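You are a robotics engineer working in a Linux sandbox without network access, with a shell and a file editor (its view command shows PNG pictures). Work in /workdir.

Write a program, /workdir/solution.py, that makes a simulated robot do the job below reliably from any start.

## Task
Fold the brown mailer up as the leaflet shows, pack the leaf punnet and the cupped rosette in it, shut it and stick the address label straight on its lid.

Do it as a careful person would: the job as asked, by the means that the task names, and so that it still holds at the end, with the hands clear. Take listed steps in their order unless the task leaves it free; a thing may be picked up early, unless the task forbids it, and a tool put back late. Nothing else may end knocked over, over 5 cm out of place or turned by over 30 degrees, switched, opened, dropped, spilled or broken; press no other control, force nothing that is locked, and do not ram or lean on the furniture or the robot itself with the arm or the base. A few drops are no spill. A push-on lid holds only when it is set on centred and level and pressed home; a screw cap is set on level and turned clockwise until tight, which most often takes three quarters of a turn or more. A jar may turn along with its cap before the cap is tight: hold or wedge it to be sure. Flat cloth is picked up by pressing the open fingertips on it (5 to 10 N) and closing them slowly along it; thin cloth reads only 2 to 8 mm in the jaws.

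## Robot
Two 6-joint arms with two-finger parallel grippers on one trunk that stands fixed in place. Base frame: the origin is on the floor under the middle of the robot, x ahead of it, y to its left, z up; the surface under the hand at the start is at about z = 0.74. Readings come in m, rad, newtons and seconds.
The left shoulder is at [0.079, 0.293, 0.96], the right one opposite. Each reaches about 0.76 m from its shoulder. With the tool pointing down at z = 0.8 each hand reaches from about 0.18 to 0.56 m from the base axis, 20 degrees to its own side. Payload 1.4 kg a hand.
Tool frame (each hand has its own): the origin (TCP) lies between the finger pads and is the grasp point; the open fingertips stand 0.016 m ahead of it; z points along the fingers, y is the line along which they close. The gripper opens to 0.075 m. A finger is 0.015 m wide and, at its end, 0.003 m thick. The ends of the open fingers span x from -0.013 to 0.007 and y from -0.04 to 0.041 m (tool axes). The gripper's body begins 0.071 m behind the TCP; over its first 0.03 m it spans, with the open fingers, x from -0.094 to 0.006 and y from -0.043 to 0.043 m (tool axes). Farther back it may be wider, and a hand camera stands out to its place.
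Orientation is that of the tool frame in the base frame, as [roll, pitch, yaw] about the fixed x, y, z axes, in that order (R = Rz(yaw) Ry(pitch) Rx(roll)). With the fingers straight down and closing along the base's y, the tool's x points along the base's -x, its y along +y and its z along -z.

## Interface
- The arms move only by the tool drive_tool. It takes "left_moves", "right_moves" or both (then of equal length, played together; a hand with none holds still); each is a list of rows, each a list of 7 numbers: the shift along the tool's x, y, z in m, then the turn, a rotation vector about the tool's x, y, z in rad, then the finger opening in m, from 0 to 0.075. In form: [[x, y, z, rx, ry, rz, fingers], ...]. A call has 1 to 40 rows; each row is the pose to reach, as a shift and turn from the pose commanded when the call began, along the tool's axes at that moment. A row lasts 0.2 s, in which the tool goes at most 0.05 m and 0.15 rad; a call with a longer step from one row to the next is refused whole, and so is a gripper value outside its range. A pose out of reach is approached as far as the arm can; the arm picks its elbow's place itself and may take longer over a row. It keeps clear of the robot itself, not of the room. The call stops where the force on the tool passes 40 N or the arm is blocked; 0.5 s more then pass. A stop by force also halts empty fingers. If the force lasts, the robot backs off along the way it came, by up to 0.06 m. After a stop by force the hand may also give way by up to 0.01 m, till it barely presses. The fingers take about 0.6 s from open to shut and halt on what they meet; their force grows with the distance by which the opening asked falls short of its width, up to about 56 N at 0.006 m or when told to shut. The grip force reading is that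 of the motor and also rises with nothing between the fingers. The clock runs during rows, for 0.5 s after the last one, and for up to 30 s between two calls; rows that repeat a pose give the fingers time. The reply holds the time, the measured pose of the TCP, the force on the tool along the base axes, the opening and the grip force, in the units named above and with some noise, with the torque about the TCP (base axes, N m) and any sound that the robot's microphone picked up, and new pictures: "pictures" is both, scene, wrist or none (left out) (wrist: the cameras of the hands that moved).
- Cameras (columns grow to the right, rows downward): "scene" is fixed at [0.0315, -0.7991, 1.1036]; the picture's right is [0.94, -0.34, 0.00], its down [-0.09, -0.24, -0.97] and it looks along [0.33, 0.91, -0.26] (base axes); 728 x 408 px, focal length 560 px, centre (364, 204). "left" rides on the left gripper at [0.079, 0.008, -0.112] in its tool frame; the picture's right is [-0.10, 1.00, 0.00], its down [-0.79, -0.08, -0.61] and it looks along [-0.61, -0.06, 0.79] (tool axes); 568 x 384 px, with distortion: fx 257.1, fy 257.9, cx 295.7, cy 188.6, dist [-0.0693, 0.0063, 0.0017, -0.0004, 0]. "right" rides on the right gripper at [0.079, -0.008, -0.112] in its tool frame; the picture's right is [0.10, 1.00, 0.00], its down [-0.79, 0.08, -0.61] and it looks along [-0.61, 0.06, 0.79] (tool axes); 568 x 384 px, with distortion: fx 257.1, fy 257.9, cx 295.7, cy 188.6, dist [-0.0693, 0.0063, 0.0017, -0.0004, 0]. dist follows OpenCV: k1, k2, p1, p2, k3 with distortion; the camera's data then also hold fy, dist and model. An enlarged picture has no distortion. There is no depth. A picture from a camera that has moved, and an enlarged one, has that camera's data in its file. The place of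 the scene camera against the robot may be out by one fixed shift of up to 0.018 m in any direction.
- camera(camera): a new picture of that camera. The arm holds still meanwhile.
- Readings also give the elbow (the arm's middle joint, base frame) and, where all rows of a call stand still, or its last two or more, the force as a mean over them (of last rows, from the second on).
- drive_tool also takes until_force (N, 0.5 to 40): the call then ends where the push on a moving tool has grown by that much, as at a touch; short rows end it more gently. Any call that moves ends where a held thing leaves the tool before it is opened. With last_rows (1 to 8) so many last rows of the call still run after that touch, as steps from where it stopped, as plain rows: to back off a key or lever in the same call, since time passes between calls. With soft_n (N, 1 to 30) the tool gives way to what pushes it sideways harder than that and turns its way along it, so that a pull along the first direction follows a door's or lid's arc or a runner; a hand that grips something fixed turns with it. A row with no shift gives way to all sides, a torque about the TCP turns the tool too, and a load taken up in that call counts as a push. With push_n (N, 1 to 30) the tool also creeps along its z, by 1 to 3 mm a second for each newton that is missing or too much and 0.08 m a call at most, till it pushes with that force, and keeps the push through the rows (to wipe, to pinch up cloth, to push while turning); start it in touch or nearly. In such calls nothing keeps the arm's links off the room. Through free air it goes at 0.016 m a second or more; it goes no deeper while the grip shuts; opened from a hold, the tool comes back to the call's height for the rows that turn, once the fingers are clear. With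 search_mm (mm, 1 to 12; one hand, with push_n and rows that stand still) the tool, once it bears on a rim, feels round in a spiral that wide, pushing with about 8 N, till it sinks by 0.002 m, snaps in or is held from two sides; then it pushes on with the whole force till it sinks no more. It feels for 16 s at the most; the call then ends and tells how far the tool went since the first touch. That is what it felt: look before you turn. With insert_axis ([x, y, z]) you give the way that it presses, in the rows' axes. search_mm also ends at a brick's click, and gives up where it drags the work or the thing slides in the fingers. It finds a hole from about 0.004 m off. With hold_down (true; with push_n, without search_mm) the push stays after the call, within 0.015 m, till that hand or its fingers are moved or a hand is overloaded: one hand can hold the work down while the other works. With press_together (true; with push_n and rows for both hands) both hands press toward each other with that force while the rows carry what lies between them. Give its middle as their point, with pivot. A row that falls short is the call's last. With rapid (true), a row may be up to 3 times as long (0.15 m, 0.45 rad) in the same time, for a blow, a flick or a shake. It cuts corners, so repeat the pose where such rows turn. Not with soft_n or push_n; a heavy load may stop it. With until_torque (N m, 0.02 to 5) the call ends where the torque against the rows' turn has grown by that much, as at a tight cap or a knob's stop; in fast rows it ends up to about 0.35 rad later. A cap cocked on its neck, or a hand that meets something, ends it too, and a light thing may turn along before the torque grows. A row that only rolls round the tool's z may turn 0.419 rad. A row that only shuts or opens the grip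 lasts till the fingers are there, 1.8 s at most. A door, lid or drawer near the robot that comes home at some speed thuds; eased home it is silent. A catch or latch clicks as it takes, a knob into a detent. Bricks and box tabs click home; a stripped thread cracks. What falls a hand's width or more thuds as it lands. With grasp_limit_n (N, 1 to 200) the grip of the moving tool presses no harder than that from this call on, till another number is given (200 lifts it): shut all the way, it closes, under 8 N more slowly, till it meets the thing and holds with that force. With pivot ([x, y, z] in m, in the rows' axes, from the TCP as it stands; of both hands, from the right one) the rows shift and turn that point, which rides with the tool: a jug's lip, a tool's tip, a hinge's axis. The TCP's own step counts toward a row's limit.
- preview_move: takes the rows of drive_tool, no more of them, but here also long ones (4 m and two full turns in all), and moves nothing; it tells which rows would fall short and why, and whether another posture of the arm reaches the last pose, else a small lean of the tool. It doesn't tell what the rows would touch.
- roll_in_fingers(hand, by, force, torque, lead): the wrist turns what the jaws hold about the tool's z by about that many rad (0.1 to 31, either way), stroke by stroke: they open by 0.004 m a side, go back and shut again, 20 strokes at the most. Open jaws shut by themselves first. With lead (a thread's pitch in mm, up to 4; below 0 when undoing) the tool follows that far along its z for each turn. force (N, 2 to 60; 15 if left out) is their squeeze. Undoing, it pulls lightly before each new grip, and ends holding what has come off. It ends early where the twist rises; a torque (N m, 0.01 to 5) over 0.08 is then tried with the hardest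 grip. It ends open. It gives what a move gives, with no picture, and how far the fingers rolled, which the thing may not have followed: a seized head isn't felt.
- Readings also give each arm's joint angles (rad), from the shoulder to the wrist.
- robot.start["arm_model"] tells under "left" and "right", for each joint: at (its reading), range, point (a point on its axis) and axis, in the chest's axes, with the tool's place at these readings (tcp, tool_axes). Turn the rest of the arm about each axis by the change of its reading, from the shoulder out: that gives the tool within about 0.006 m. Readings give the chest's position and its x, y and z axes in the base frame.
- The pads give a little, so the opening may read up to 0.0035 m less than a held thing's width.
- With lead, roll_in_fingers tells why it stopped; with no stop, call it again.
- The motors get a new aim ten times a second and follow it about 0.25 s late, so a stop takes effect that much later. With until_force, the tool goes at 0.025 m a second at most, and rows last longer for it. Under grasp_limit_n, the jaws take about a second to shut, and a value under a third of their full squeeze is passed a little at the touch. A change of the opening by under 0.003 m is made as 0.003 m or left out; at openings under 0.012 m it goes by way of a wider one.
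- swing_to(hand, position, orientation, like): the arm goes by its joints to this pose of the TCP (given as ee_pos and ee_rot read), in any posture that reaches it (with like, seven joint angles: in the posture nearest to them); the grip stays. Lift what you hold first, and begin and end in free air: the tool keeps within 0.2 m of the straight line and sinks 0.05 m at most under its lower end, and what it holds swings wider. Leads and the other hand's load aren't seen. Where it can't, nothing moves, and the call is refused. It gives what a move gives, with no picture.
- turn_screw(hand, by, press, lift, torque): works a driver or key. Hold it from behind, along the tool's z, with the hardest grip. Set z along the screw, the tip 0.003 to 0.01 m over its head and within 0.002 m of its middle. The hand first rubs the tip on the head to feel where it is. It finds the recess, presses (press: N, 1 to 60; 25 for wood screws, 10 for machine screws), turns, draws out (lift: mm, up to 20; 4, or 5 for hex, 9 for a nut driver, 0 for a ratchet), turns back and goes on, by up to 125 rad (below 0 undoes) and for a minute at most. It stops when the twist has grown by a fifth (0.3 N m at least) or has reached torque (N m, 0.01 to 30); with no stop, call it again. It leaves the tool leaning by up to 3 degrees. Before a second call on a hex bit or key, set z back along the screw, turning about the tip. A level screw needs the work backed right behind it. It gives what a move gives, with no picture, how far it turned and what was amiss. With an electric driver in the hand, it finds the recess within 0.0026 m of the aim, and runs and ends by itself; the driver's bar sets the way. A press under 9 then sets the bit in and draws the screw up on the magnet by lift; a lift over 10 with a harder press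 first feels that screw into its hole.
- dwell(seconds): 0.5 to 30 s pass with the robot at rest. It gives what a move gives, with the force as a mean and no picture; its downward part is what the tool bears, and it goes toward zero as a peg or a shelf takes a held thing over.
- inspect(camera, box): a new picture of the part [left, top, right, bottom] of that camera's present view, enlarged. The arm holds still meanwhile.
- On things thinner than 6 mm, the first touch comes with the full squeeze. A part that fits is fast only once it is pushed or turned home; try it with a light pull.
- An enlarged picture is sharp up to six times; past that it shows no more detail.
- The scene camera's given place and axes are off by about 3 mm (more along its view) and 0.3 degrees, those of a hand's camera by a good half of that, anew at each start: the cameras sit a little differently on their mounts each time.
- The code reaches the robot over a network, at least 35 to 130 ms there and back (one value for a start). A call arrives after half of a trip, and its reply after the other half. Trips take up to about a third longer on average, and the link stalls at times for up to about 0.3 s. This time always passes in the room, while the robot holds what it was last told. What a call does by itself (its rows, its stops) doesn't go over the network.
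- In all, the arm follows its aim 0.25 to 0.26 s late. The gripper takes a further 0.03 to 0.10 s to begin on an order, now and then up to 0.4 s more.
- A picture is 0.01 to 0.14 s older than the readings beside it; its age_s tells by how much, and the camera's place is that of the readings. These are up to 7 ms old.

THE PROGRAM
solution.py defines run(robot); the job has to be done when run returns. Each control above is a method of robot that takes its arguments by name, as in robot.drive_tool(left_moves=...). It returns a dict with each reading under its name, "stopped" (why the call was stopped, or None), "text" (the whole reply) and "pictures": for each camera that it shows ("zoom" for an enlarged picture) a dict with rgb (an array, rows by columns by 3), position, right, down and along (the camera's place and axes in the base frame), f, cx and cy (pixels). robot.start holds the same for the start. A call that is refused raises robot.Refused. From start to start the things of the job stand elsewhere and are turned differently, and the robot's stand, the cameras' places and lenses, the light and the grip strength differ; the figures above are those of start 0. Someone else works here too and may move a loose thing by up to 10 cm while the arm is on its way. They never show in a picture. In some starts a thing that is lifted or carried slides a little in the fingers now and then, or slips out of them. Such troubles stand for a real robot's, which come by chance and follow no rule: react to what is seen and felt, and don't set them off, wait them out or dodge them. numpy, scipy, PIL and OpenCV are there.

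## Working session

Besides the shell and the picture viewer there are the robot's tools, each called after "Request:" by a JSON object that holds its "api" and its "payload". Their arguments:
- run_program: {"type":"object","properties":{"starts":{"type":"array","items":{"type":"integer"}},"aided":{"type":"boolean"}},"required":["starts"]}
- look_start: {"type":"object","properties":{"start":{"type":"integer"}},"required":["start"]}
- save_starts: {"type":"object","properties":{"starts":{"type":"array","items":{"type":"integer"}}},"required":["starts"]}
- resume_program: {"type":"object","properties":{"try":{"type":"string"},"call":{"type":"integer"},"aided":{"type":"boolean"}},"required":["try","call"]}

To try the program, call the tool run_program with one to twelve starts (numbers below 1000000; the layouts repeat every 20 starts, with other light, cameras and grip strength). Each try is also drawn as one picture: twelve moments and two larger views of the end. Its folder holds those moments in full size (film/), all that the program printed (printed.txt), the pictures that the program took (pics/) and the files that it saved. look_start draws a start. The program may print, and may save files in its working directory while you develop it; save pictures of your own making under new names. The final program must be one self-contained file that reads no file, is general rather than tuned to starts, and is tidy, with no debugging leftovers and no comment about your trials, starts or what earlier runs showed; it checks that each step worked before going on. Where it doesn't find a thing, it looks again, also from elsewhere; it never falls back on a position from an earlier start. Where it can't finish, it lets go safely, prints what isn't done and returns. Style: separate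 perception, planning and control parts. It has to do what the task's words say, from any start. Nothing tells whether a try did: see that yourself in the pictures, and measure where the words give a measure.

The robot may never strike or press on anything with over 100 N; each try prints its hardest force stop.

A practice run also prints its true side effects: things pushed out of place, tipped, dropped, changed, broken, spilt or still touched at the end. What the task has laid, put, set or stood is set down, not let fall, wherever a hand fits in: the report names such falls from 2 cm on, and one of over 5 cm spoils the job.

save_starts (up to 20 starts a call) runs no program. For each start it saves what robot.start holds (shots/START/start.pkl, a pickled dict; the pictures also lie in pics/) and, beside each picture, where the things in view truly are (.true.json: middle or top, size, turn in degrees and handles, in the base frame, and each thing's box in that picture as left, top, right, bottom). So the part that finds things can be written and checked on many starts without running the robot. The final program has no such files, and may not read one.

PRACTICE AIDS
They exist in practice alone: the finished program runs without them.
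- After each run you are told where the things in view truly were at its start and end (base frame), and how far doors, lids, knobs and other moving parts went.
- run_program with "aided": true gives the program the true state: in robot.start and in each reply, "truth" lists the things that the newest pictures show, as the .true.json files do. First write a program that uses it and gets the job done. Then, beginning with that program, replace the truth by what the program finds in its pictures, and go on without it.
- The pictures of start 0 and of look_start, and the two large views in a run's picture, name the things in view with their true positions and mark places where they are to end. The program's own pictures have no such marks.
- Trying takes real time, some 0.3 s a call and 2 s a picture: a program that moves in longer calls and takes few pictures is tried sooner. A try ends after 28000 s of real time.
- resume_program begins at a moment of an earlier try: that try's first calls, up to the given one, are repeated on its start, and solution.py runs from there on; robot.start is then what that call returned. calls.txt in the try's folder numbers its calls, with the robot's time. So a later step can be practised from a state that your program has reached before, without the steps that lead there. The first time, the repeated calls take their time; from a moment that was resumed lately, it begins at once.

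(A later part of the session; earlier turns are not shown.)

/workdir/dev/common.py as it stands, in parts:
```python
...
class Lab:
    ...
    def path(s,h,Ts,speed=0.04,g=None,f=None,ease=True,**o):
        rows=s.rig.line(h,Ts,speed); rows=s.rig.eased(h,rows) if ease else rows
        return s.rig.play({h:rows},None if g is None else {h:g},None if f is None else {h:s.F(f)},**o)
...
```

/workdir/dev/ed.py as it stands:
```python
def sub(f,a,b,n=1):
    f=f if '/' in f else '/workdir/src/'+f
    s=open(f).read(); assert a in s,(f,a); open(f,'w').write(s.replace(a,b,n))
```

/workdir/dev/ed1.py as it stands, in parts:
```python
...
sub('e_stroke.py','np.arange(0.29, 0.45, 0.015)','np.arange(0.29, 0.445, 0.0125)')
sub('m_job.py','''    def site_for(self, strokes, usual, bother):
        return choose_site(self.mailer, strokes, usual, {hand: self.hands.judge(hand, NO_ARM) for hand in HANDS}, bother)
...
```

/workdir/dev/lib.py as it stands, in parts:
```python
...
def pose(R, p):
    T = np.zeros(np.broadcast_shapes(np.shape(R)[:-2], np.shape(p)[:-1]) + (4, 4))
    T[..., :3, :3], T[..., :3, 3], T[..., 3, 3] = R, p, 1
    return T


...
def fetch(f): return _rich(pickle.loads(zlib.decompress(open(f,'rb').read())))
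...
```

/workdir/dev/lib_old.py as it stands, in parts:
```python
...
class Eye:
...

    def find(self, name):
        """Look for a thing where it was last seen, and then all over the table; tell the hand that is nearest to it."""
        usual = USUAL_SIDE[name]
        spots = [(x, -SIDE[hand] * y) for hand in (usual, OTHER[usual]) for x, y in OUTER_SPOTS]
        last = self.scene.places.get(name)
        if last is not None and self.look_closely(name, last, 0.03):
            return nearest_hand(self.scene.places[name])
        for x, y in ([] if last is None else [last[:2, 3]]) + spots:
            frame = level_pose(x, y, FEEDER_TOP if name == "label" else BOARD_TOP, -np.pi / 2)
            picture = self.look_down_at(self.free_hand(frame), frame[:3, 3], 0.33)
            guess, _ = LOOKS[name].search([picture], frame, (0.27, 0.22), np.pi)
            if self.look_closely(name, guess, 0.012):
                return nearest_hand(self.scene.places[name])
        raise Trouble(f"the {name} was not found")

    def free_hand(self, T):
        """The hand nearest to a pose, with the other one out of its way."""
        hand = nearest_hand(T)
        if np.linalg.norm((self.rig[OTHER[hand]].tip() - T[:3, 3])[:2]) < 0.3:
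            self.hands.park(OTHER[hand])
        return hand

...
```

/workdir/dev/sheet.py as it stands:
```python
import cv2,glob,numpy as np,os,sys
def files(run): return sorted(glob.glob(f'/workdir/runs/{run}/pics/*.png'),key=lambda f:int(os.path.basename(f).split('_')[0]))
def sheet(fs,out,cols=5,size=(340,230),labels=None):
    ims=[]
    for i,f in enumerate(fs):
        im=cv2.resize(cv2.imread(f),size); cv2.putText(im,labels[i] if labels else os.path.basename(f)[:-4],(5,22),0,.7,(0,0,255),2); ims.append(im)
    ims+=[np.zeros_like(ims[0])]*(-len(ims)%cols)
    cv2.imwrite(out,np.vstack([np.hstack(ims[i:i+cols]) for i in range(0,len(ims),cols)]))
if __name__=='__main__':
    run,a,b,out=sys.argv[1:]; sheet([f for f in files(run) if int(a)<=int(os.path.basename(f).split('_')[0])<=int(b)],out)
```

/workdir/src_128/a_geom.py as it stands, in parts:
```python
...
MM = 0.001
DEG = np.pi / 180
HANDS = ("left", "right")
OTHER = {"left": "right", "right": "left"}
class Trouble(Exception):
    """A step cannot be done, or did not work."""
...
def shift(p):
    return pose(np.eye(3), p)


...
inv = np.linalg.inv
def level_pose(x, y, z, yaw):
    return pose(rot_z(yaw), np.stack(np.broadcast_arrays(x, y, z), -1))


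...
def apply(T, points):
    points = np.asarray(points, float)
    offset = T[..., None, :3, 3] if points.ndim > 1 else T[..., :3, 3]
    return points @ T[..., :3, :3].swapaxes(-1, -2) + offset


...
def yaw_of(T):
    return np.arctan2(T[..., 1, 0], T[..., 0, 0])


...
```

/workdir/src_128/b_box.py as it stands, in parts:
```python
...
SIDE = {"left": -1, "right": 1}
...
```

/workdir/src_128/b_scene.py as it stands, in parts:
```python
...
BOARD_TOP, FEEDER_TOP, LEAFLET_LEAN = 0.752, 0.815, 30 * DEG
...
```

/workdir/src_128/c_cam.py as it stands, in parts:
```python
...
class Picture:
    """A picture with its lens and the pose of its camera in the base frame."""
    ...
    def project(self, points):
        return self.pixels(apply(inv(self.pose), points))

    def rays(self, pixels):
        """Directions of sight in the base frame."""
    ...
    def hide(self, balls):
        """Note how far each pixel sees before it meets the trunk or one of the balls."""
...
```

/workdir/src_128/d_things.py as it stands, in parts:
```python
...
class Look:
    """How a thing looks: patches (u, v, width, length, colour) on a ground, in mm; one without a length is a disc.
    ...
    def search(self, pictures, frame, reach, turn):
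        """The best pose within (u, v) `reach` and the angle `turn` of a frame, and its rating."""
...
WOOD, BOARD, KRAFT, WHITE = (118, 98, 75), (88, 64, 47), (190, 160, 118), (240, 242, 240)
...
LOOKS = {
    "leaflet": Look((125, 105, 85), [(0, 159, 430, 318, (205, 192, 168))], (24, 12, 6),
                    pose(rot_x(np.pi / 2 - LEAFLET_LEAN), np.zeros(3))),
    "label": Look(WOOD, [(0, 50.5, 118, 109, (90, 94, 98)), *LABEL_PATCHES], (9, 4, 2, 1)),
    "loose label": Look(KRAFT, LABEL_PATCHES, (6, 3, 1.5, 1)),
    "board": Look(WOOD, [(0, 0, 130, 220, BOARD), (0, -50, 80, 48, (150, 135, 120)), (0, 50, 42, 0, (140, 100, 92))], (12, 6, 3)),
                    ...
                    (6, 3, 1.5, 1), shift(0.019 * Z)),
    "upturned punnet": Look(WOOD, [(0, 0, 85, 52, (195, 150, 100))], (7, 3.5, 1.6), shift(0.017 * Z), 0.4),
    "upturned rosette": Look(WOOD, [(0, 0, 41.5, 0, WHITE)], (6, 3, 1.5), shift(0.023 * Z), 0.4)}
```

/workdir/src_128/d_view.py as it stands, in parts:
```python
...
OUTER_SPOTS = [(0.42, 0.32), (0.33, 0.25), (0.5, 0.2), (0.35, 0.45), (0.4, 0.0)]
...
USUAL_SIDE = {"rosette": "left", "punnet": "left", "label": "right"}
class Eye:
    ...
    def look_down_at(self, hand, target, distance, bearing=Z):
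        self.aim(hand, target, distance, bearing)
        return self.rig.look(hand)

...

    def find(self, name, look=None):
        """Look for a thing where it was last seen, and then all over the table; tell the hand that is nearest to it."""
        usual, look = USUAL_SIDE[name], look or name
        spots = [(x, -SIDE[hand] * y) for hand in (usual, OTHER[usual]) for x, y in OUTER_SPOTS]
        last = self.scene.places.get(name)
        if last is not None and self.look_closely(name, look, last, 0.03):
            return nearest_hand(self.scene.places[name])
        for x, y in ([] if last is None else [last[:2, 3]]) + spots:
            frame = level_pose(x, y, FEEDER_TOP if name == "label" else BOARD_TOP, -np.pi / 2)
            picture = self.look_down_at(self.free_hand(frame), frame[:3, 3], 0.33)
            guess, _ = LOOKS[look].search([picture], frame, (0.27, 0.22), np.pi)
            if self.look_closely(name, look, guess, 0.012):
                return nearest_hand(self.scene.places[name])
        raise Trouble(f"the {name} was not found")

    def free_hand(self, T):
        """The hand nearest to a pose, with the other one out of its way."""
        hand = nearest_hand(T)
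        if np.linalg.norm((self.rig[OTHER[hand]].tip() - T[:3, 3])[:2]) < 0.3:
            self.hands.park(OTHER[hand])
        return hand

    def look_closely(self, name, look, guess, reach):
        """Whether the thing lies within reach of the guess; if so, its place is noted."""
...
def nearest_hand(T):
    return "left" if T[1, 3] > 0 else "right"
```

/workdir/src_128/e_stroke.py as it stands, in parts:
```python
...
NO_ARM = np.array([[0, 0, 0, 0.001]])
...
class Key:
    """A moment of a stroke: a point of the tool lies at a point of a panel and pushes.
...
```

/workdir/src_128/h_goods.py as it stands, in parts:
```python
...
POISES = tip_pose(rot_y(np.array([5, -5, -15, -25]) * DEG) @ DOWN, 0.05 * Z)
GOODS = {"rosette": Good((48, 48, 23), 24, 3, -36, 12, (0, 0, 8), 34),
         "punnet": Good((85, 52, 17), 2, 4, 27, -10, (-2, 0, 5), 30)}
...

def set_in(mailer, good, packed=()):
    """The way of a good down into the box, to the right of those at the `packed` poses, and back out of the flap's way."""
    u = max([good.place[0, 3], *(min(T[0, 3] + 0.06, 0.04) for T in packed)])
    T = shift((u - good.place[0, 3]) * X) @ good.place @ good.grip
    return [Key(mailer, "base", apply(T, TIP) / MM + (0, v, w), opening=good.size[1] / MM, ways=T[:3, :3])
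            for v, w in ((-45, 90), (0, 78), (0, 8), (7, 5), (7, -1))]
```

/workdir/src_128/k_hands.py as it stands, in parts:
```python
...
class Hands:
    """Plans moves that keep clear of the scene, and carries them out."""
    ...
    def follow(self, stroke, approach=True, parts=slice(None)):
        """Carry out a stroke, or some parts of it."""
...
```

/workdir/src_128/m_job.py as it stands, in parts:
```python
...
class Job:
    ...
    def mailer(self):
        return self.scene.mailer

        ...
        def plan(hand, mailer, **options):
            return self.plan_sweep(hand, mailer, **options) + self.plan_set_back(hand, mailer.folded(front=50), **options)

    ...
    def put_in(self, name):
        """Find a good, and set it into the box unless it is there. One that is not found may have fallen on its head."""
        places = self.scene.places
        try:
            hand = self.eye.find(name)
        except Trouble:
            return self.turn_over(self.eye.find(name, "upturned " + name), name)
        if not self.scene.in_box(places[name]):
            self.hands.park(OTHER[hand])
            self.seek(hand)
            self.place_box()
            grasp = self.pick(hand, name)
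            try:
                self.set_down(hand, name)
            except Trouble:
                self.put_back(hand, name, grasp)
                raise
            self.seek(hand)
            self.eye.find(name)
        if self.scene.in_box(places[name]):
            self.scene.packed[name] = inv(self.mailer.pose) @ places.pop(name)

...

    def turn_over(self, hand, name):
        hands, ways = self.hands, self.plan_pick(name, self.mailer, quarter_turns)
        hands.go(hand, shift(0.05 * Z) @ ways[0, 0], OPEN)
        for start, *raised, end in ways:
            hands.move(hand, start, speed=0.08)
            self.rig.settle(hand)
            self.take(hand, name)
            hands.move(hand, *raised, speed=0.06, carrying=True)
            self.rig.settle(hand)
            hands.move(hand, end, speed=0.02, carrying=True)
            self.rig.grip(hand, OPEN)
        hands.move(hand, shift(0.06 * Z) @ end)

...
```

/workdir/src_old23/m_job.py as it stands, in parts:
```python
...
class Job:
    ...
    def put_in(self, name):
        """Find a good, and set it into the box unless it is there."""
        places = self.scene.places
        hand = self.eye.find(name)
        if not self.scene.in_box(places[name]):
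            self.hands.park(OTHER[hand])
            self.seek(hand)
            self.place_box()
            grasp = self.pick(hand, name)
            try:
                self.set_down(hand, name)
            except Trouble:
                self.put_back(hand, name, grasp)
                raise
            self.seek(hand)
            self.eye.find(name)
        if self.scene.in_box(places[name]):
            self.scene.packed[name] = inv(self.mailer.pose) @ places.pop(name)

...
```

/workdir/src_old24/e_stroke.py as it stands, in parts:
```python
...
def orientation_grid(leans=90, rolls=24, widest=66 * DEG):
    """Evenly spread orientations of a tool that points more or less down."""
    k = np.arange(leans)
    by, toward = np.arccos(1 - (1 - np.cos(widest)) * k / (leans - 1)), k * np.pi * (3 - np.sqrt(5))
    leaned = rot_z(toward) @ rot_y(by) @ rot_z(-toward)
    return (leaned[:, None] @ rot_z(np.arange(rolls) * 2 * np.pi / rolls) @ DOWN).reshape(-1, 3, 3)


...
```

View /tmp/f99.png

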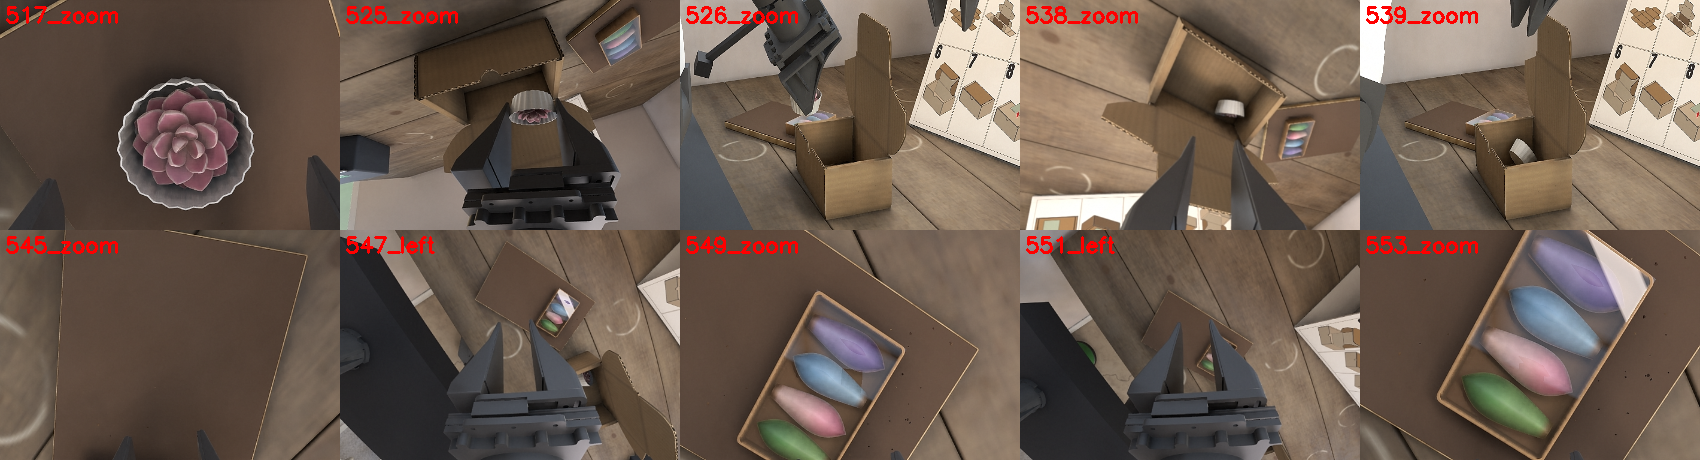

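View /tmp/f103.png

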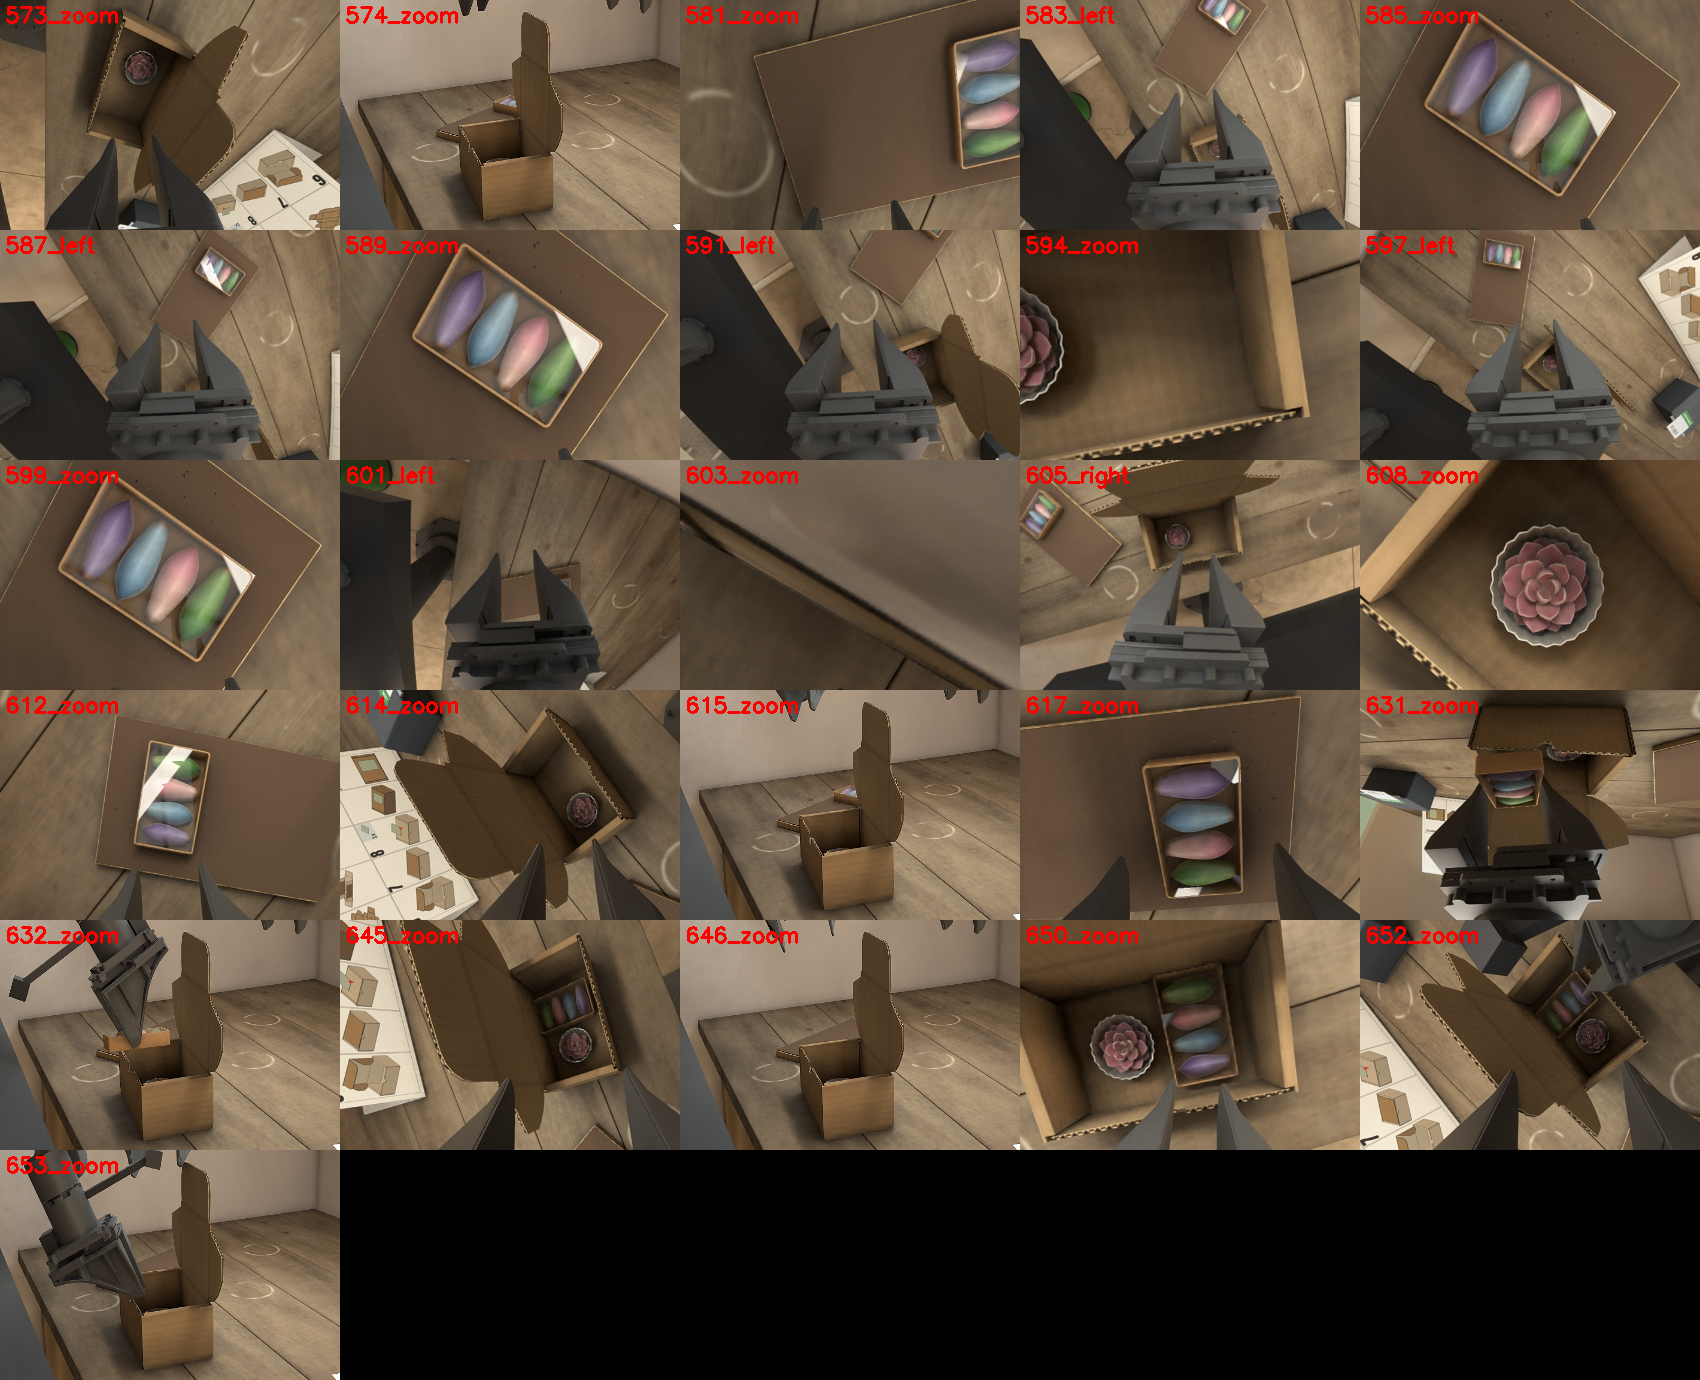

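```bash
cd /workdir/dev; cat ../src/c_cam.py | sed -n 7,66p; grep -n "class Judge" -A52 ../src/e_stroke.py; sed -n 26,52p ../src/d_view.py; cat > q60.py <<'E'
exec(open('/workdir/dev/lib.py').read())
import json,glob,os
from sheet import sheet
def load(f):
    d=json.load(open(f[:-4]+'.json')); d['rgb']=cv2.imread(f)[...,::-1].copy(); p=Picture(d); p.hide(np.array([[0,0,5,.001]])); return p
if __name__=='__main__':
    keepf=[]
    for f in sorted(glob.glob('/workdir/runs/129_start99/pics/*.png'),key=lambda f:int(os.path.basename(f).split('_')[0])):
        n=int(os.path.basename(f).split('_')[0])
        if not 537<n<780: continue
        p=load(f); x=p.project(np.array([.394,.008,.766])); d=p.pose[:3,3]-[.394,.008,.766]
        if 0<x[0]<p.width and 0<x[1]<p.height and d[2]/np.linalg.norm(d)>.8: keepf.append(f); print(n,x.round(),d.round(2),end='; ')
    sheet(keepf[:12],'/tmp/t99.png',4,(426,288))
E
python3 q60.py
```

```text
class Picture:
    """A picture with its lens and the pose of its camera in the base frame."""

    def __init__(self, data):
        self.rgb = np.asarray(data["rgb"])
        self.height, self.width = self.rgb.shape[:2]
        self.focal = np.array([data["f"], data.get("fy", data["f"])], float)
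        self.centre = np.array([data["cx"], data["cy"]], float)
        self.dist = None if data.get("dist") is None else np.asarray(data["dist"], float)
        U, _, V = np.linalg.svd(np.array([data["right"], data["down"], data["along"]], float).T)
        self.pose = pose(U @ V, data["position"])
        self.depth = np.full((self.height, self.width), 9, np.float32)

    def pixels(self, points):
        """Where points given in the camera's frame appear."""
        depth = np.maximum(points[..., 2], 1e-3)
        x, y = points[..., 0] / depth, points[..., 1] / depth
        if self.dist is not None:
            k1, k2, p1, p2, k3 = self.dist
            r2 = np.minimum(x * x + y * y, 4.0)
            gain = 1 + r2 * (k1 + r2 * (k2 + r2 * k3))
            x, y = (x * gain + 2 * p1 * x * y + p2 * (r2 + 2 * x * x),
                    y * gain + p1 * (r2 + 2 * y * y) + 2 * p2 * x * y)
        return self.centre + self.focal * np.stack([x, y], -1)

    def project(self, points):
        return self.pixels(apply(inv(self.pose), points))

    def rays(self, pixels):
        """Directions of sight in the base frame."""
        seen = (np.asarray(pixels, float) - self.centre) / self.focal
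        x, y = seen[..., 0], seen[..., 1]
        if self.dist is not None:
            k1, k2, p1, p2, k3 = self.dist
            for _ in range(8):
                r2 = x * x + y * y
                gain = 1 + r2 * (k1 + r2 * (k2 + r2 * k3))
                x, y = ((seen[..., 0] - 2 * p1 * x * y - p2 * (r2 + 2 * x * x)) / gain,
                        (seen[..., 1] - p1 * (r2 + 2 * y * y) - 2 * p2 * x * y) / gain)
        return np.stack([x, y, np.ones_like(x)], -1) @ self.pose[:3, :3].T

    def hide(self, balls):
        """Note how far each pixel sees before it meets the trunk or one of the balls."""
        rays = self.rays(np.stack(np.meshgrid(np.arange(1.5, self.width, 4), np.arange(1.5, self.height, 4)), -1))
        rays /= np.linalg.norm(rays, axis=2, keepdims=True)
        eye, radii = self.pose[:3, 3], balls[:, 3] + 1.5 * MM
        along = rays @ (balls[:, :3] - eye).T
        met = (along > radii) & (((balls[:, :3] - eye) ** 2).sum(1) - along ** 2 < radii ** 2)
        depth = np.where(met, along - radii, 9).min(2)
        depth[Blocks(TRUNK).cover(eye, eye + 2 * rays.reshape(-1, 3)).reshape(depth.shape)] = 0
        depth = cv2.erode(depth.astype(np.float32), np.ones((2, 2), np.uint8))
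        self.depth = cv2.resize(depth, (self.width, self.height), interpolation=cv2.INTER_NEAREST)
        self.depth[:4] = self.depth[-4:] = self.depth[:, :4] = self.depth[:, -4:] = 0

    def sees(self, points):
        """Which points, given in the camera's frame, are in the picture and not behind the robot."""
        ahead = (points[..., 2] > 0.02) & (np.hypot(points[..., 0], points[..., 1]) < 1.7 * points[..., 2])
        return ahead & (sample(self.depth, self.pixels(points), 0.0) > np.linalg.norm(points, axis=-1))

    def brightness(self, blur):
76:class Judge:
77-    """Rates poses of one hand: 0 is comfortable and clear of everything, a few is tight, 100 or more will not do."""
78-
79-    def __init__(self, arm, things, other_arm):
80-        self.arm, self.other_arm = arm, other_arm
81-        self.things = Blocks(TRUNK | things)
82-
83-    def parts(self, poses, opening, slabs, push=(0, 0, 0)):
84-        """The costs of each pose by cause; `slabs` are the panels, which only the fingertips may come near.
85-
86-        The command for a push lies well beyond the pose, and has to keep off the robot's plinth too.
87-        """
88-        q = inverse(self.arm.hand, poses)
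89-        readings = q - self.arm.calibration.values[:6]
90-        margin = joint_margin(readings)
91-        costs = {"joints": shortage(margin, 0.3, 0.12) + 100 * (margin < 0.06),
92-                 "stretch": shortage(q[:, 2] - FOREARM_BEND, 1.1, 0.25)}
93-        live = np.flatnonzero(margin >= 0.06)
94-        if len(live) == 0:
95-            return costs
96-        balls = arm_balls(self.arm.hand, q[live], opening)
97-        tips = apply(poses[live], TIP + np.outer([-0.5, 0.5], Y) * opening)
98-        from_tips = np.linalg.norm(balls[:, :, None, :3] - tips[:, None], axis=3).min(2)
99-        padded = balls + np.clip(0.16 * from_tips - 5 * MM, -5 * MM, 8 * MM)[..., None] * [0, 0, 0, 1]
100-        panels = Blocks({"table": TABLE} | slabs)
101-        found = dict(zip(panels.names, shortage(panels.gaps(padded[:, :-5]), 0, 3 * MM)))
102-        gaps = self.things.gaps(balls[:, :-5])
103-        found |= zip(self.things.names, shortage(gaps, 15 * MM, 6 * MM) + 100 * (gaps < 2 * MM))
104-        gap = gap_between(balls, self.other_arm)
105-        found["other arm"] = shortage(gap, 35 * MM, 10 * MM) + 100 * (gap < 10 * MM)
106-        if np.linalg.norm(push) > 5:
107-            commanded = arm_balls(self.arm.hand, readings[live] + self.arm.lead(q[live], push), opening)
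108-            gap = Blocks({"plinth": PLINTH}).gaps(commanded[:, :-5])[0]
109-            found["command"] = shortage(gap, 8 * MM, 5 * MM) + 100 * (gap < -12 * MM)
110-        for name, cost in found.items():
111-            costs[name] = np.zeros(len(poses))
112-            costs[name][live] = cost
113-        return costs
114-
115-    def cost(self, poses, opening, slabs, push=(0, 0, 0)):
116-        return sum(self.parts(poses, opening, slabs, push).values()) + 0.5 * (1 + poses[:, 2, 2])
117-
118-
119-class Stroke:
120-    """The rows of a stroke through its keys, with the tool turned the best way at each."""
121-
122-    def __init__(self, judge, keys, step=0.008):
123-        self.hand = judge.arm.hand
124-        chosen, self.cost = self._best_ways(judge, keys)
125-        self.corners = list(zip(chosen, keys))
126-        self.rows = self.corners[:1]
127-        for A, B, a, b in zip(chosen, chosen[1:], keys, keys[1:]):
128-            way = 2 * np.linalg.norm(a.toward(b, 0.5).place() - a.place())
    def aim(self, hand, points, distance, bearing=Z):
        """Bring a hand's camera to where it sees the points, from above or from the side of the bearing."""
        points = np.reshape(points, (-1, 3))[::1 + np.size(points) // 90]
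        target, arm = (points.min(0) + points.max(0)) / 2, self.rig[hand]
        poses, cost = self.viewpoints(hand, target, [distance, 1.2 * distance])
        cameras, lens = poses @ self.rig.mounts[hand], self.rig.lenses[hand]
        away = cameras[:, :3, 3] - target
        cost += 30 * (1 - away @ unit(bearing) / np.linalg.norm(away, axis=1)) + 0.5 * np.abs(inverse(hand, poses) - arm.joints).max(1)
        own = moved_balls(inv(self.rig.mounts[hand]), np.vstack([hand_balls(hand, arm.width), RAIL_BALLS]))
        for k in np.argsort(cost)[:150]:
            local = apply(inv(cameras[k]), points)
            hidden = (behind_balls(cameras[k, None, :3, 3], points, self.rig[OTHER[hand]].balls())[0] | ~lens.sees(local)
                      | behind_balls(np.zeros((1, 3)), local, own[own[:, 2] > own[:, 3]])[0])
            cost[k] -= 14 * (1 - hidden.mean())
        if cost.min() > 40:
            raise Trouble(f"the {hand} hand finds no place to look from")
        self.hands.go(hand, poses[cost.argmin()], settle=False)

    def look_down_at(self, hand, target, distance, bearing=Z):
        self.aim(hand, target, distance, bearing)
        return self.rig.look(hand)

    def sight_blank(self, picture):
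        """Find the flat blank in a hand's picture, and refit the calibration and the blank's place to it."""
        fit = fit_blank(picture, self.scene.mailer.pose, 3.2 * DEG)
        if not fit.good:
            fit = max((fit_blank(picture, guess, 0) for guess in search_blank(picture)), key=lambda f: f.matched)
538 [345. 179.] [-0.1  -0.15  0.31]; 547 [411. 235.] [-0.06  0.23  0.31]; 555 [418. 229.] [-0.07  0.22  0.31]; 558 [172.  55.] [-0.05 -0.06  0.24]; 562 [346. 226.] [0.04 0.17 0.37]; 571 [301. 106.] [-0.02  0.02  0.32]; 583 [153. 100.] [-0.04 -0.06  0.2 ]; 594 [303. 106.] [-0.02  0.02  0.32]; 601 [413. 236.] [-0.06  0.23  0.31]; 609 [418. 227.] [-0.07  0.22  0.31]; 613 [343. 227.] [0.04 0.17 0.38]; 622 [302. 105.] [-0.02  0.02  0.32]; 625 [257. 163.] [-0.   0.   0.2]; 646 [300. 104.] [-0.02  0.02  0.32]; 649 [234. 152.] [-0.   0.   0.2]; 655 [346. 198.] [-0.09 -0.15  0.31]; 668 [233. 112.] [-0.05  0.01  0.24]; 675 [417. 230.] [-0.07  0.22  0.31]; 679 [345. 227.] [0.04 0.17 0.38]; 688 [302. 106.] [-0.02  0.02  0.32]; 701 [43. 86.] [-0.04 -0.07  0.2 ]; 706 [332.  87.] [-0.02  0.02  0.24]; 713 [302. 105.] [-0.02  0.02  0.32]; 728 [418. 227.] [-0.07  0.22  0.31]; 732 [344. 227.] [0.04 0.17 0.38]; 742 [302. 106.] [-0.02  0.02  0.32]; 745 [252. 156.] [-0.   0.   0.2]; 765 [301. 106.] [-0.02  0.02  0.32]; 768 [243. 162.] [-0.   0.   0.2]; 774 [345. 200.] [-0.09 -0.15  0.31]; 
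```

View /tmp/t99.png

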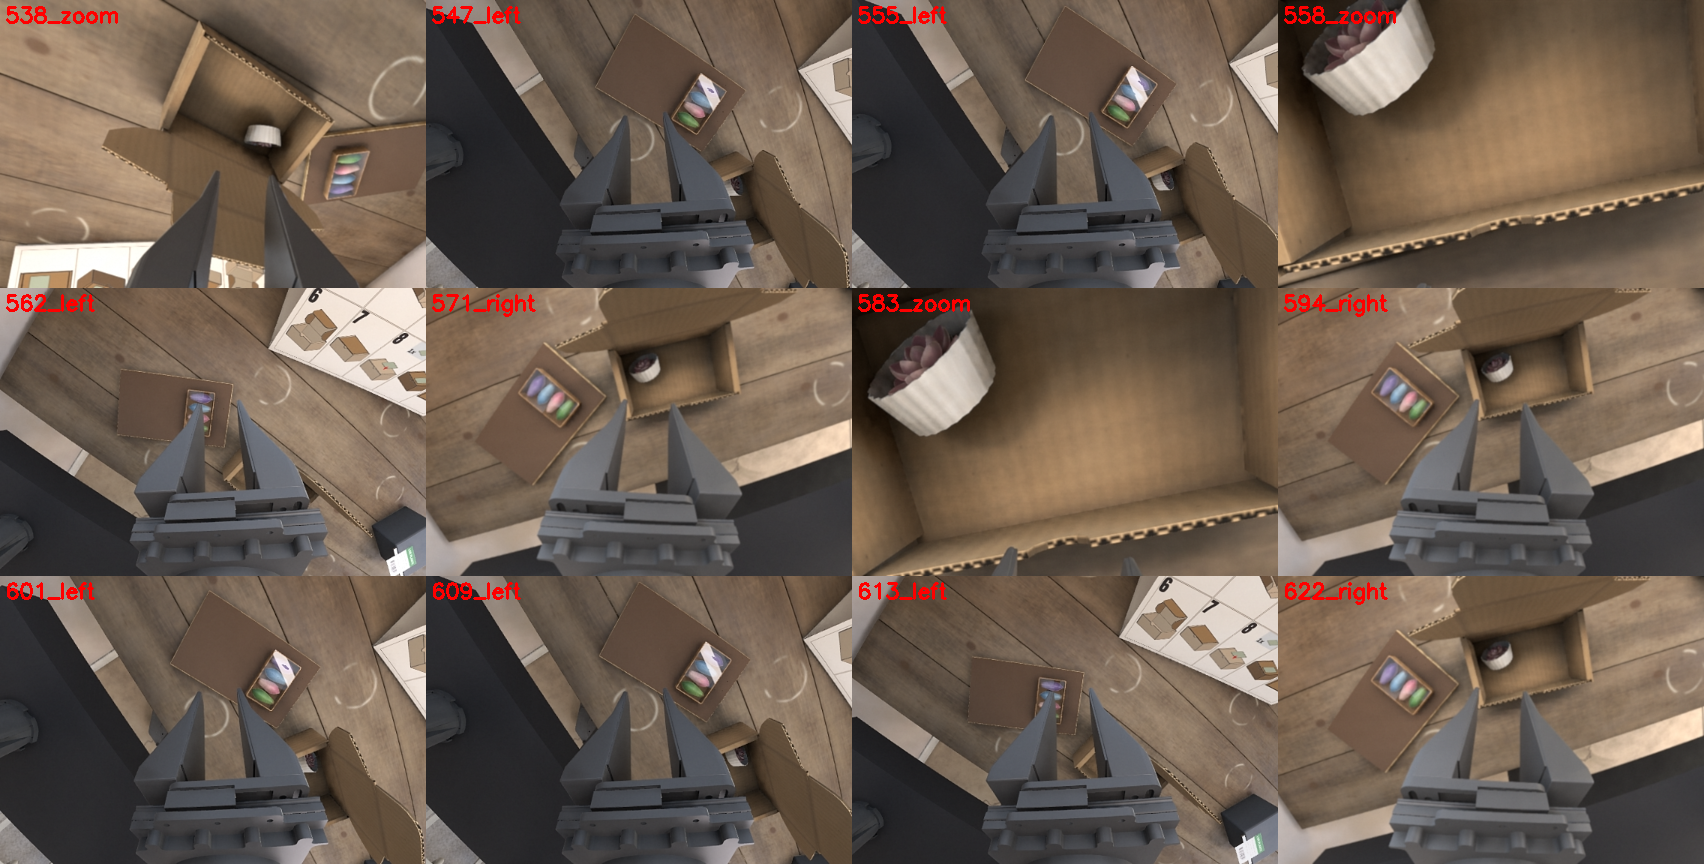

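View /workdir/runs/129_start99/pics/625_zoom.png

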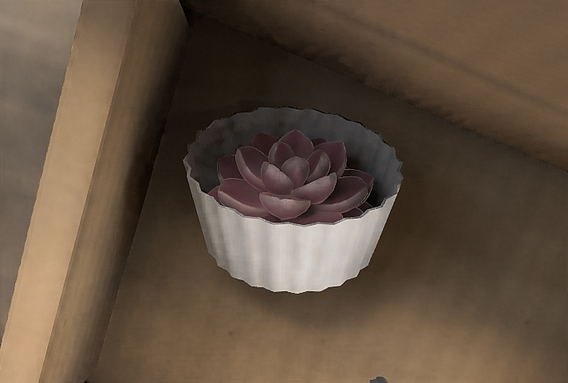

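```bash
cd /workdir/dev; sed -n 16,62p ../src/e_stroke.py; python3 - <<'E'
from ed import sub
sub('d_things.py','''    "upturned punnet":''','''    "toppled rosette": Look(WOOD, [(-4, 0, 48.4, 0, WHITE), (-22.4, 0, 57.8, 0, WOOD), (-5, 0, 20, 30, (135, 80, 85))],
                            (6, 3, 1.5), shift(0.038 * Z), 0.35),
    "upturned punnet":''')
sub('d_view.py','''    def find(self, name, look=None):
        """Look for a thing where it was last seen, and then all over the table; tell the hand that is nearest to it."""
        usual, look = USUAL_SIDE[name], look or name
        spots = [(x, -SIDE[hand] * y) for hand in (usual, OTHER[usual]) for x, y in OUTER_SPOTS]
        last = self.scene.places.get(name)
        if last is not None and self.look_closely(name, look, last, 0.03):
            return nearest_hand(self.scene.places[name])
        for x, y in ([] if last is None else [last[:2, 3]]) + spots:
            frame = level_pose(x, y, FEEDER_TOP if name == "label" else BOARD_TOP, -np.pi / 2)
            picture = self.look_down_at(self.free_hand(frame), frame[:3, 3], 0.33)
            guess, _ = LOOKS[look].search([picture], frame, (0.27, 0.22), np.pi)
            if self.look_closely(name, look, guess, 0.012):
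                return nearest_hand(self.scene.places[name])
        raise Trouble(f"the {name} was not found")
''','''    def find(self, name):
        """Find a thing; tell the hand that is nearest to it."""
        if not self.discovers(name, name):
            raise Trouble(f"the {name} was not found")
        return nearest_hand(self.scene.places[name])

    def discovers(self, name, look):
        """Whether a thing shows with that look where it was last seen, or else anywhere on the table."""
        usual, last = USUAL_SIDE[name], self.scene.places.get(name)
        spots = [(x, -SIDE[hand] * y) for hand in (usual, OTHER[usual]) for x, y in OUTER_SPOTS]
        if last is not None and self.look_closely(name, look, last, 0.03):
            return True
        for x, y in ([] if last is None else [last[:2, 3]]) + spots:
            with contextlib.suppress(Trouble):
                frame = level_pose(x, y, FEEDER_TOP if name == "label" else BOARD_TOP, -np.pi / 2)
                picture = self.look_down_at(self.free_hand(frame), frame[:3, 3], 0.33)
                guess, _ = LOOKS[look].search([picture], frame, (0.27, 0.22), np.pi)
                if self.look_closely(name, look, guess, 0.012):
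                    return True
        return False
''')
sub('h_goods.py','''def set_in(''','''def tip_back(mailer, place):
    """A fingertip hooks the high side of a toppled cup's rim and tips it back onto its foot. The cup's mouth faces -x."""
    way = np.array([(-14, 0, 80), (-14, 0, 55), (-14, 0, 39), (19, 0, 39), (14, 0, 80)]) * MM
    return [Key(mailer, "base", point, ways=STEEP_WAYS, settle=k == 1)
            for k, point in enumerate(apply(inv(mailer.pose) @ place, way) / MM)]


def set_in(''')
sub('h_goods.py','''GOODS = {''','''STEEP_WAYS = orientation_grid(24, 24, 30 * DEG)
GOODS = {''')
sub('m_job.py','''        """Find a good, and set it into the box unless it is there. One that is not found may have fallen on its head."""
        places = self.scene.places
        try:
            hand = self.eye.find(name)
        except Trouble:
            return self.turn_over(self.eye.find(name, "upturned " + name), name)
''','''        """Find a good, and set it into the box unless it is there."""
        places = self.scene.places
        if not self.eye.discovers(name, name):
            return self.stand_up(name)
        hand = nearest_hand(places[name])
''')
sub('m_job.py','''    def turn_over(self, hand, name):''','''    def stand_up(self, name):
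        """A good that is not seen upright may have fallen on its side or on its head."""
        places = self.scene.places
        if "toppled " + name in LOOKS and self.eye.discovers(name, "toppled " + name):
            hand = self.eye.free_hand(places[name])
            self.hands.follow(self.hands.plan(hand, tip_back(self.mailer, places[name]), without=[name]))
        elif self.eye.discovers(name, "upturned " + name):
            self.turn_over(self.eye.free_hand(places[name]), name)
        else:
            raise Trouble(f"the {name} was not found")

    def turn_over(self, hand, name):''')
E
grep -n "STEEP_WAYS\|def tip_back" ../src/*.py; python3 build.py; cat > q61.py <<'E'
from q60 import *
import time
L=LOOKS['toppled rosette']; t0=time.time()
def f(run,n): return glob.glob(f'/workdir/runs/{run}/pics/{n}_*.png')[0]
for n in (625,649,745,768,583,668,706):
    p=load(f('129_start99',n)); g=level_pose(.394,.008,.743,0)
    T,r=L.search([p],g,(.025,.025),np.pi); print('true',n,'%.2f'%r,(T[:2,3]*1000).round(),round(yaw_of(T)/DEG),'upright %.2f upturned %.2f'%tuple(LOOKS[k].search([p],g,(.02,.02),0)[1] for k in('rosette','upturned rosette')))
for n in (571,594):
    p=load(f('129_start99',n)); T,r=L.search([p],level_pose(.4,0,.752,-np.pi/2),(.27,.22),np.pi); print('wide',n,'%.2f'%r,(T[:2,3]*1000).round(),round(yaw_of(T)/DEG),round(time.time()-t0))
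for run,ns in (('129_start99',(517,549,553,564,568,574,578,587,591)),('129_start103',(581,585,612,608)),('127_start78',(563,590))):
  for n in ns:
    p=load(f(run,n)); ray=p.rays([p.width/2,p.height/2]); c=p.pose[:3,3]+ray*(.77-p.pose[2,3])/ray[2]
    print(n,'%.2f'%L.search([p],level_pose(*c[:2],.745,0),(.04,.04),np.pi)[1],end='; ')
print(); ck=fetch('/workdir/runs/126_start78/ck_0494.pkz')[1]; rig,scene=ck[:2]; H=Hands(rig,scene); M=scene.mailer
for u,v,a in ((-39,18,-65),(-39,18,-90),(-39,-18,90),(-39,0,90),(-45,0,0),(-30,0,180),(-39,-20,-90)):
    print((u,v,a),[round(H.plan(h,tip_back(M,M.pose@level_pose(u*MM,v*MM,.0015,a*DEG)),NO_ARM,['rosette']).cost) for h in HANDS],end='; ')
E
OMP_NUM_THREADS=1 python3 q61.py
```

```text
class Key:
    """A moment of a stroke: a point of the tool lies at a point of a panel and pushes.

    Lengths are in mm and forces in N, along the axes of the flat blank; `ways` are the tool's allowed orientations
    in the level frame of the mailer, `later_push` is a downward push that is to follow at this pose, and `shy` is
    extra room to leave in front of the open lid.
    """

    def __init__(self, mailer, panel, point, push=(0, 0, 0), opening=0, ways=ANY_WAY, tool=(0, 0, 0), rows=1,
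                 stop=False, rigid=False, wait=0, settle=False, insist=False, later_push=0, shy=0):
        self.mailer, self.panel, self.rows, self.rigid, self.shy = mailer, panel, rows, rigid, shy * MM
        self.stop, self.wait, self.settle, self.insist = stop or settle or insist or wait > 0, wait, settle, insist
        self.point, self.push = np.array(point) * MM, np.array(push, float)
        self.opening, self.tool = opening * MM, TIP + np.array(tool) * MM
        self.ways = rot_z(yaw_of(mailer.pose)) @ np.reshape(ways, (-1, 3, 3))
        self.reached, self.later_cost, self.later_push = False, 0, later_push

    def place(self):
        return apply(self.mailer.poses()[self.panel], self.point)

    def force(self):
        return self.mailer.poses()[self.panel][:3, :3] @ self.push

    def span(self):
        """The opening with which the hand is rated: what is held between the jaws is not in their way."""
        return max(self.opening, 0.022 * self.rigid)

    def poses(self):
        return tip_pose(self.ways, self.place(), self.tool)

    def strain(self):
        return self.force() - self.later_push * Z

    def cost(self, judge):
        return np.zeros(1) if self.reached else judge.cost(self.poses(), self.span(), self.slabs(), self.strain()) + self.later_cost

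    def slabs(self):
        """The panels as obstacles. Those being touched are thickened on their far side, so nothing goes through."""
        slabs = self.mailer.boxes()
        if self.shy:
            slabs |= {name: (slabs[name][0] @ shift(self.shy * Z), PANELS[name].slab) for name in family("lid")}
        if self.opening == 0 and abs(self.point[2]) > CARD / 3:
            for name in family(self.panel):
                if name == self.panel or abs(self.mailer.angles[name]) < 20 * DEG and self.panel != "base":
                    slabs[name] = slabs[name][0] @ shift(-np.sign(self.point[2]) * BACKING / 2 * Z), PANELS[name].thick_slab
        return slabs

../src/h_goods.py:22:STEEP_WAYS = orientation_grid(24, 24, 30 * DEG)
../src/h_goods.py:49:def tip_back(mailer, place):
../src/h_goods.py:52:    return [Key(mailer, "base", point, ways=STEEP_WAYS, settle=k == 1)
true 625 0.25 [390.   1.] -180 upright 0.12 upturned 0.39
true 649 0.24 [390.   1.] -179 upright 0.11 upturned 0.38
true 745 0.24 [389.   1.] -178 upright 0.12 upturned 0.39
true 768 0.25 [390.   1.] 180 upright 0.11 upturned 0.39
true 583 0.22 [394.  19.] -162 upright 0.05 upturned 0.35
true 668 0.22 [393.  21.] -168 upright 0.06 upturned 0.35
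true 706 0.25 [389.  -1.] -172 upright 0.11 upturned 0.36
wide 571 0.24 [397.  21.] -165 1
wide 594 0.23 [398.  21.] -168 2
517 0.22; 549 0.10; 553 0.14; 564 0.10; 568 0.16; 574 0.17; 578 0.12; 587 0.06; 591 0.11; 581 0.02; 585 0.21; 612 0.11; 608 0.18; 563 0.09; 590 0.15; 
(-39, 18, -65) [0, 0]; (-39, 18, -90) [0, 0]; (-39, -18, 90) [0, 0]; (-39, 0, 90) [0, 0]; (-45, 0, 0) [0, 0]; (-30, 0, 180) [0, 0]; (-39, -20, -90) [1, 0]; 
```

```bash
cd /workdir/dev; cat > q62.py <<'E'
from q60 import *
def f(run,n): return glob.glob(f'/workdir/runs/{run}/pics/{n}_*.png')[0]
true=[load(f('129_start99',n)) for n in (625,768,583,668,706)]; wide=load(f('129_start99',571))
false=[load(f(run,n)) for run,ns in (('129_start99',(517,553,568,574)),('129_start103',(585,608)),('127_start78',(563,590))) for n in ns]
def test(name,L):
    out=[]
    for p in true:
        T,r=L.search([p],level_pose(.394,.008,.743,0),(.025,.025),np.pi); out.append('%.2f(%.0f,%.0f,%.0f)'%(r,*T[:2,3]*1000,yaw_of(T)/DEG))
    T,r=L.search([wide],level_pose(.4,0,.752,-np.pi/2),(.27,.22),np.pi); out.append('W%.2f(%.0f,%.0f,%.0f) |'%(r,*T[:2,3]*1000,yaw_of(T)/DEG))
    for p in false:
        ray=p.rays([p.width/2,p.height/2]); c=p.pose[:3,3]+ray*(.77-p.pose[2,3])/ray[2]
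        out.append('%.2f'%L.search([p],level_pose(*c[:2],.745,0),(.04,.04),np.pi)[1])
    print(name,*out,flush=True)
def plane(z,sq=.535): return shift([-.0063,0,z])@np.diag([sq,1,1,1])
D,P=(85,76,64),(140,85,88)
for nm,pat in {'a':[(28,0,38,0,WHITE),(14,0,28,41,WHITE),(0,0,47,0,D),(3,0,35,0,P)],
               'b':[(30,0,38,0,WHITE),(16,0,28,41,WHITE),(2,0,48,0,WOOD),(8,0,35,0,P)],
               'c':[(30,0,38,0,WHITE),(16,0,28,41,WHITE),(2,0,48,0,(110,80,80))],
               'd':[(30,0,38,0,WHITE),(16,0,28,41,WHITE),(2,0,48,0,(100,98,95)),(8,0,35,0,P)]}.items():
    for sc in ((8,4,2.5),(8,5,3.5)):
        test(nm+str(sc[-1]),Look(WOOD,pat,sc,plane(.033)))
E
OMP_NUM_THREADS=1 python3 q62.py
```

```text
a2.5 0.30(389,-1,-171) 0.29(388,-1,-169) 0.18(392,22,170) 0.20(392,22,176) 0.24(387,-4,-161) W0.20(394,20,-162) | 0.27 0.15 0.14 0.15 0.17 0.22 0.13 0.17
a3.5 0.40(389,-1,-165) 0.40(389,-1,-167) 0.24(391,21,-180) 0.25(392,21,-158) 0.32(388,-2,-168) W0.31(396,20,-162) | 0.29 0.18 0.21 0.19 0.26 0.25 0.14 0.24
b2.5 0.49(390,-1,-171) 0.49(390,-1,-171) 0.35(393,19,-167) 0.38(393,20,-172) 0.43(388,-2,-174) W0.35(396,20,-174) | 0.29 0.21 0.26 0.19 0.27 0.29 0.18 0.26
b3.5 0.53(391,-0,-172) 0.54(391,-0,-172) 0.32(393,22,-154) 0.36(393,22,-161) 0.47(390,-1,-173) W0.41(398,21,-166) | 0.32 0.29 0.32 0.27 0.33 0.34 0.10 0.27
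c2.5 0.30(391,-2,-167) 0.30(391,-2,-167) 0.22(401,27,-150) 0.24(400,20,-159) 0.26(391,-2,-171) W0.23(399,21,-167) | 0.15 0.20 0.13 0.17 0.14 0.18 0.08 0.09
c3.5 0.31(391,-0,-173) 0.31(391,-0,-172) 0.35(401,24,-163) 0.30(401,21,-160) 0.28(391,-1,-172) W0.28(400,22,-169) | 0.11 0.23 0.19 0.23 0.24 0.18 0.09 0.12
d2.5 0.43(390,-1,-170) 0.42(390,-1,-171) 0.24(393,19,-168) 0.31(393,20,-173) 0.40(388,-2,-174) W0.32(396,19,-172) | 0.20 0.19 0.18 0.21 0.14 0.27 0.13 0.14
d3.5 0.45(390,-1,-169) 0.45(390,-1,-170) 0.26(392,21,-165) 0.33(393,21,-168) 0.43(388,-3,-176) W0.38(396,21,-168) | 0.23 0.17 0.20 0.20 0.22 0.26 0.13 0.17
```

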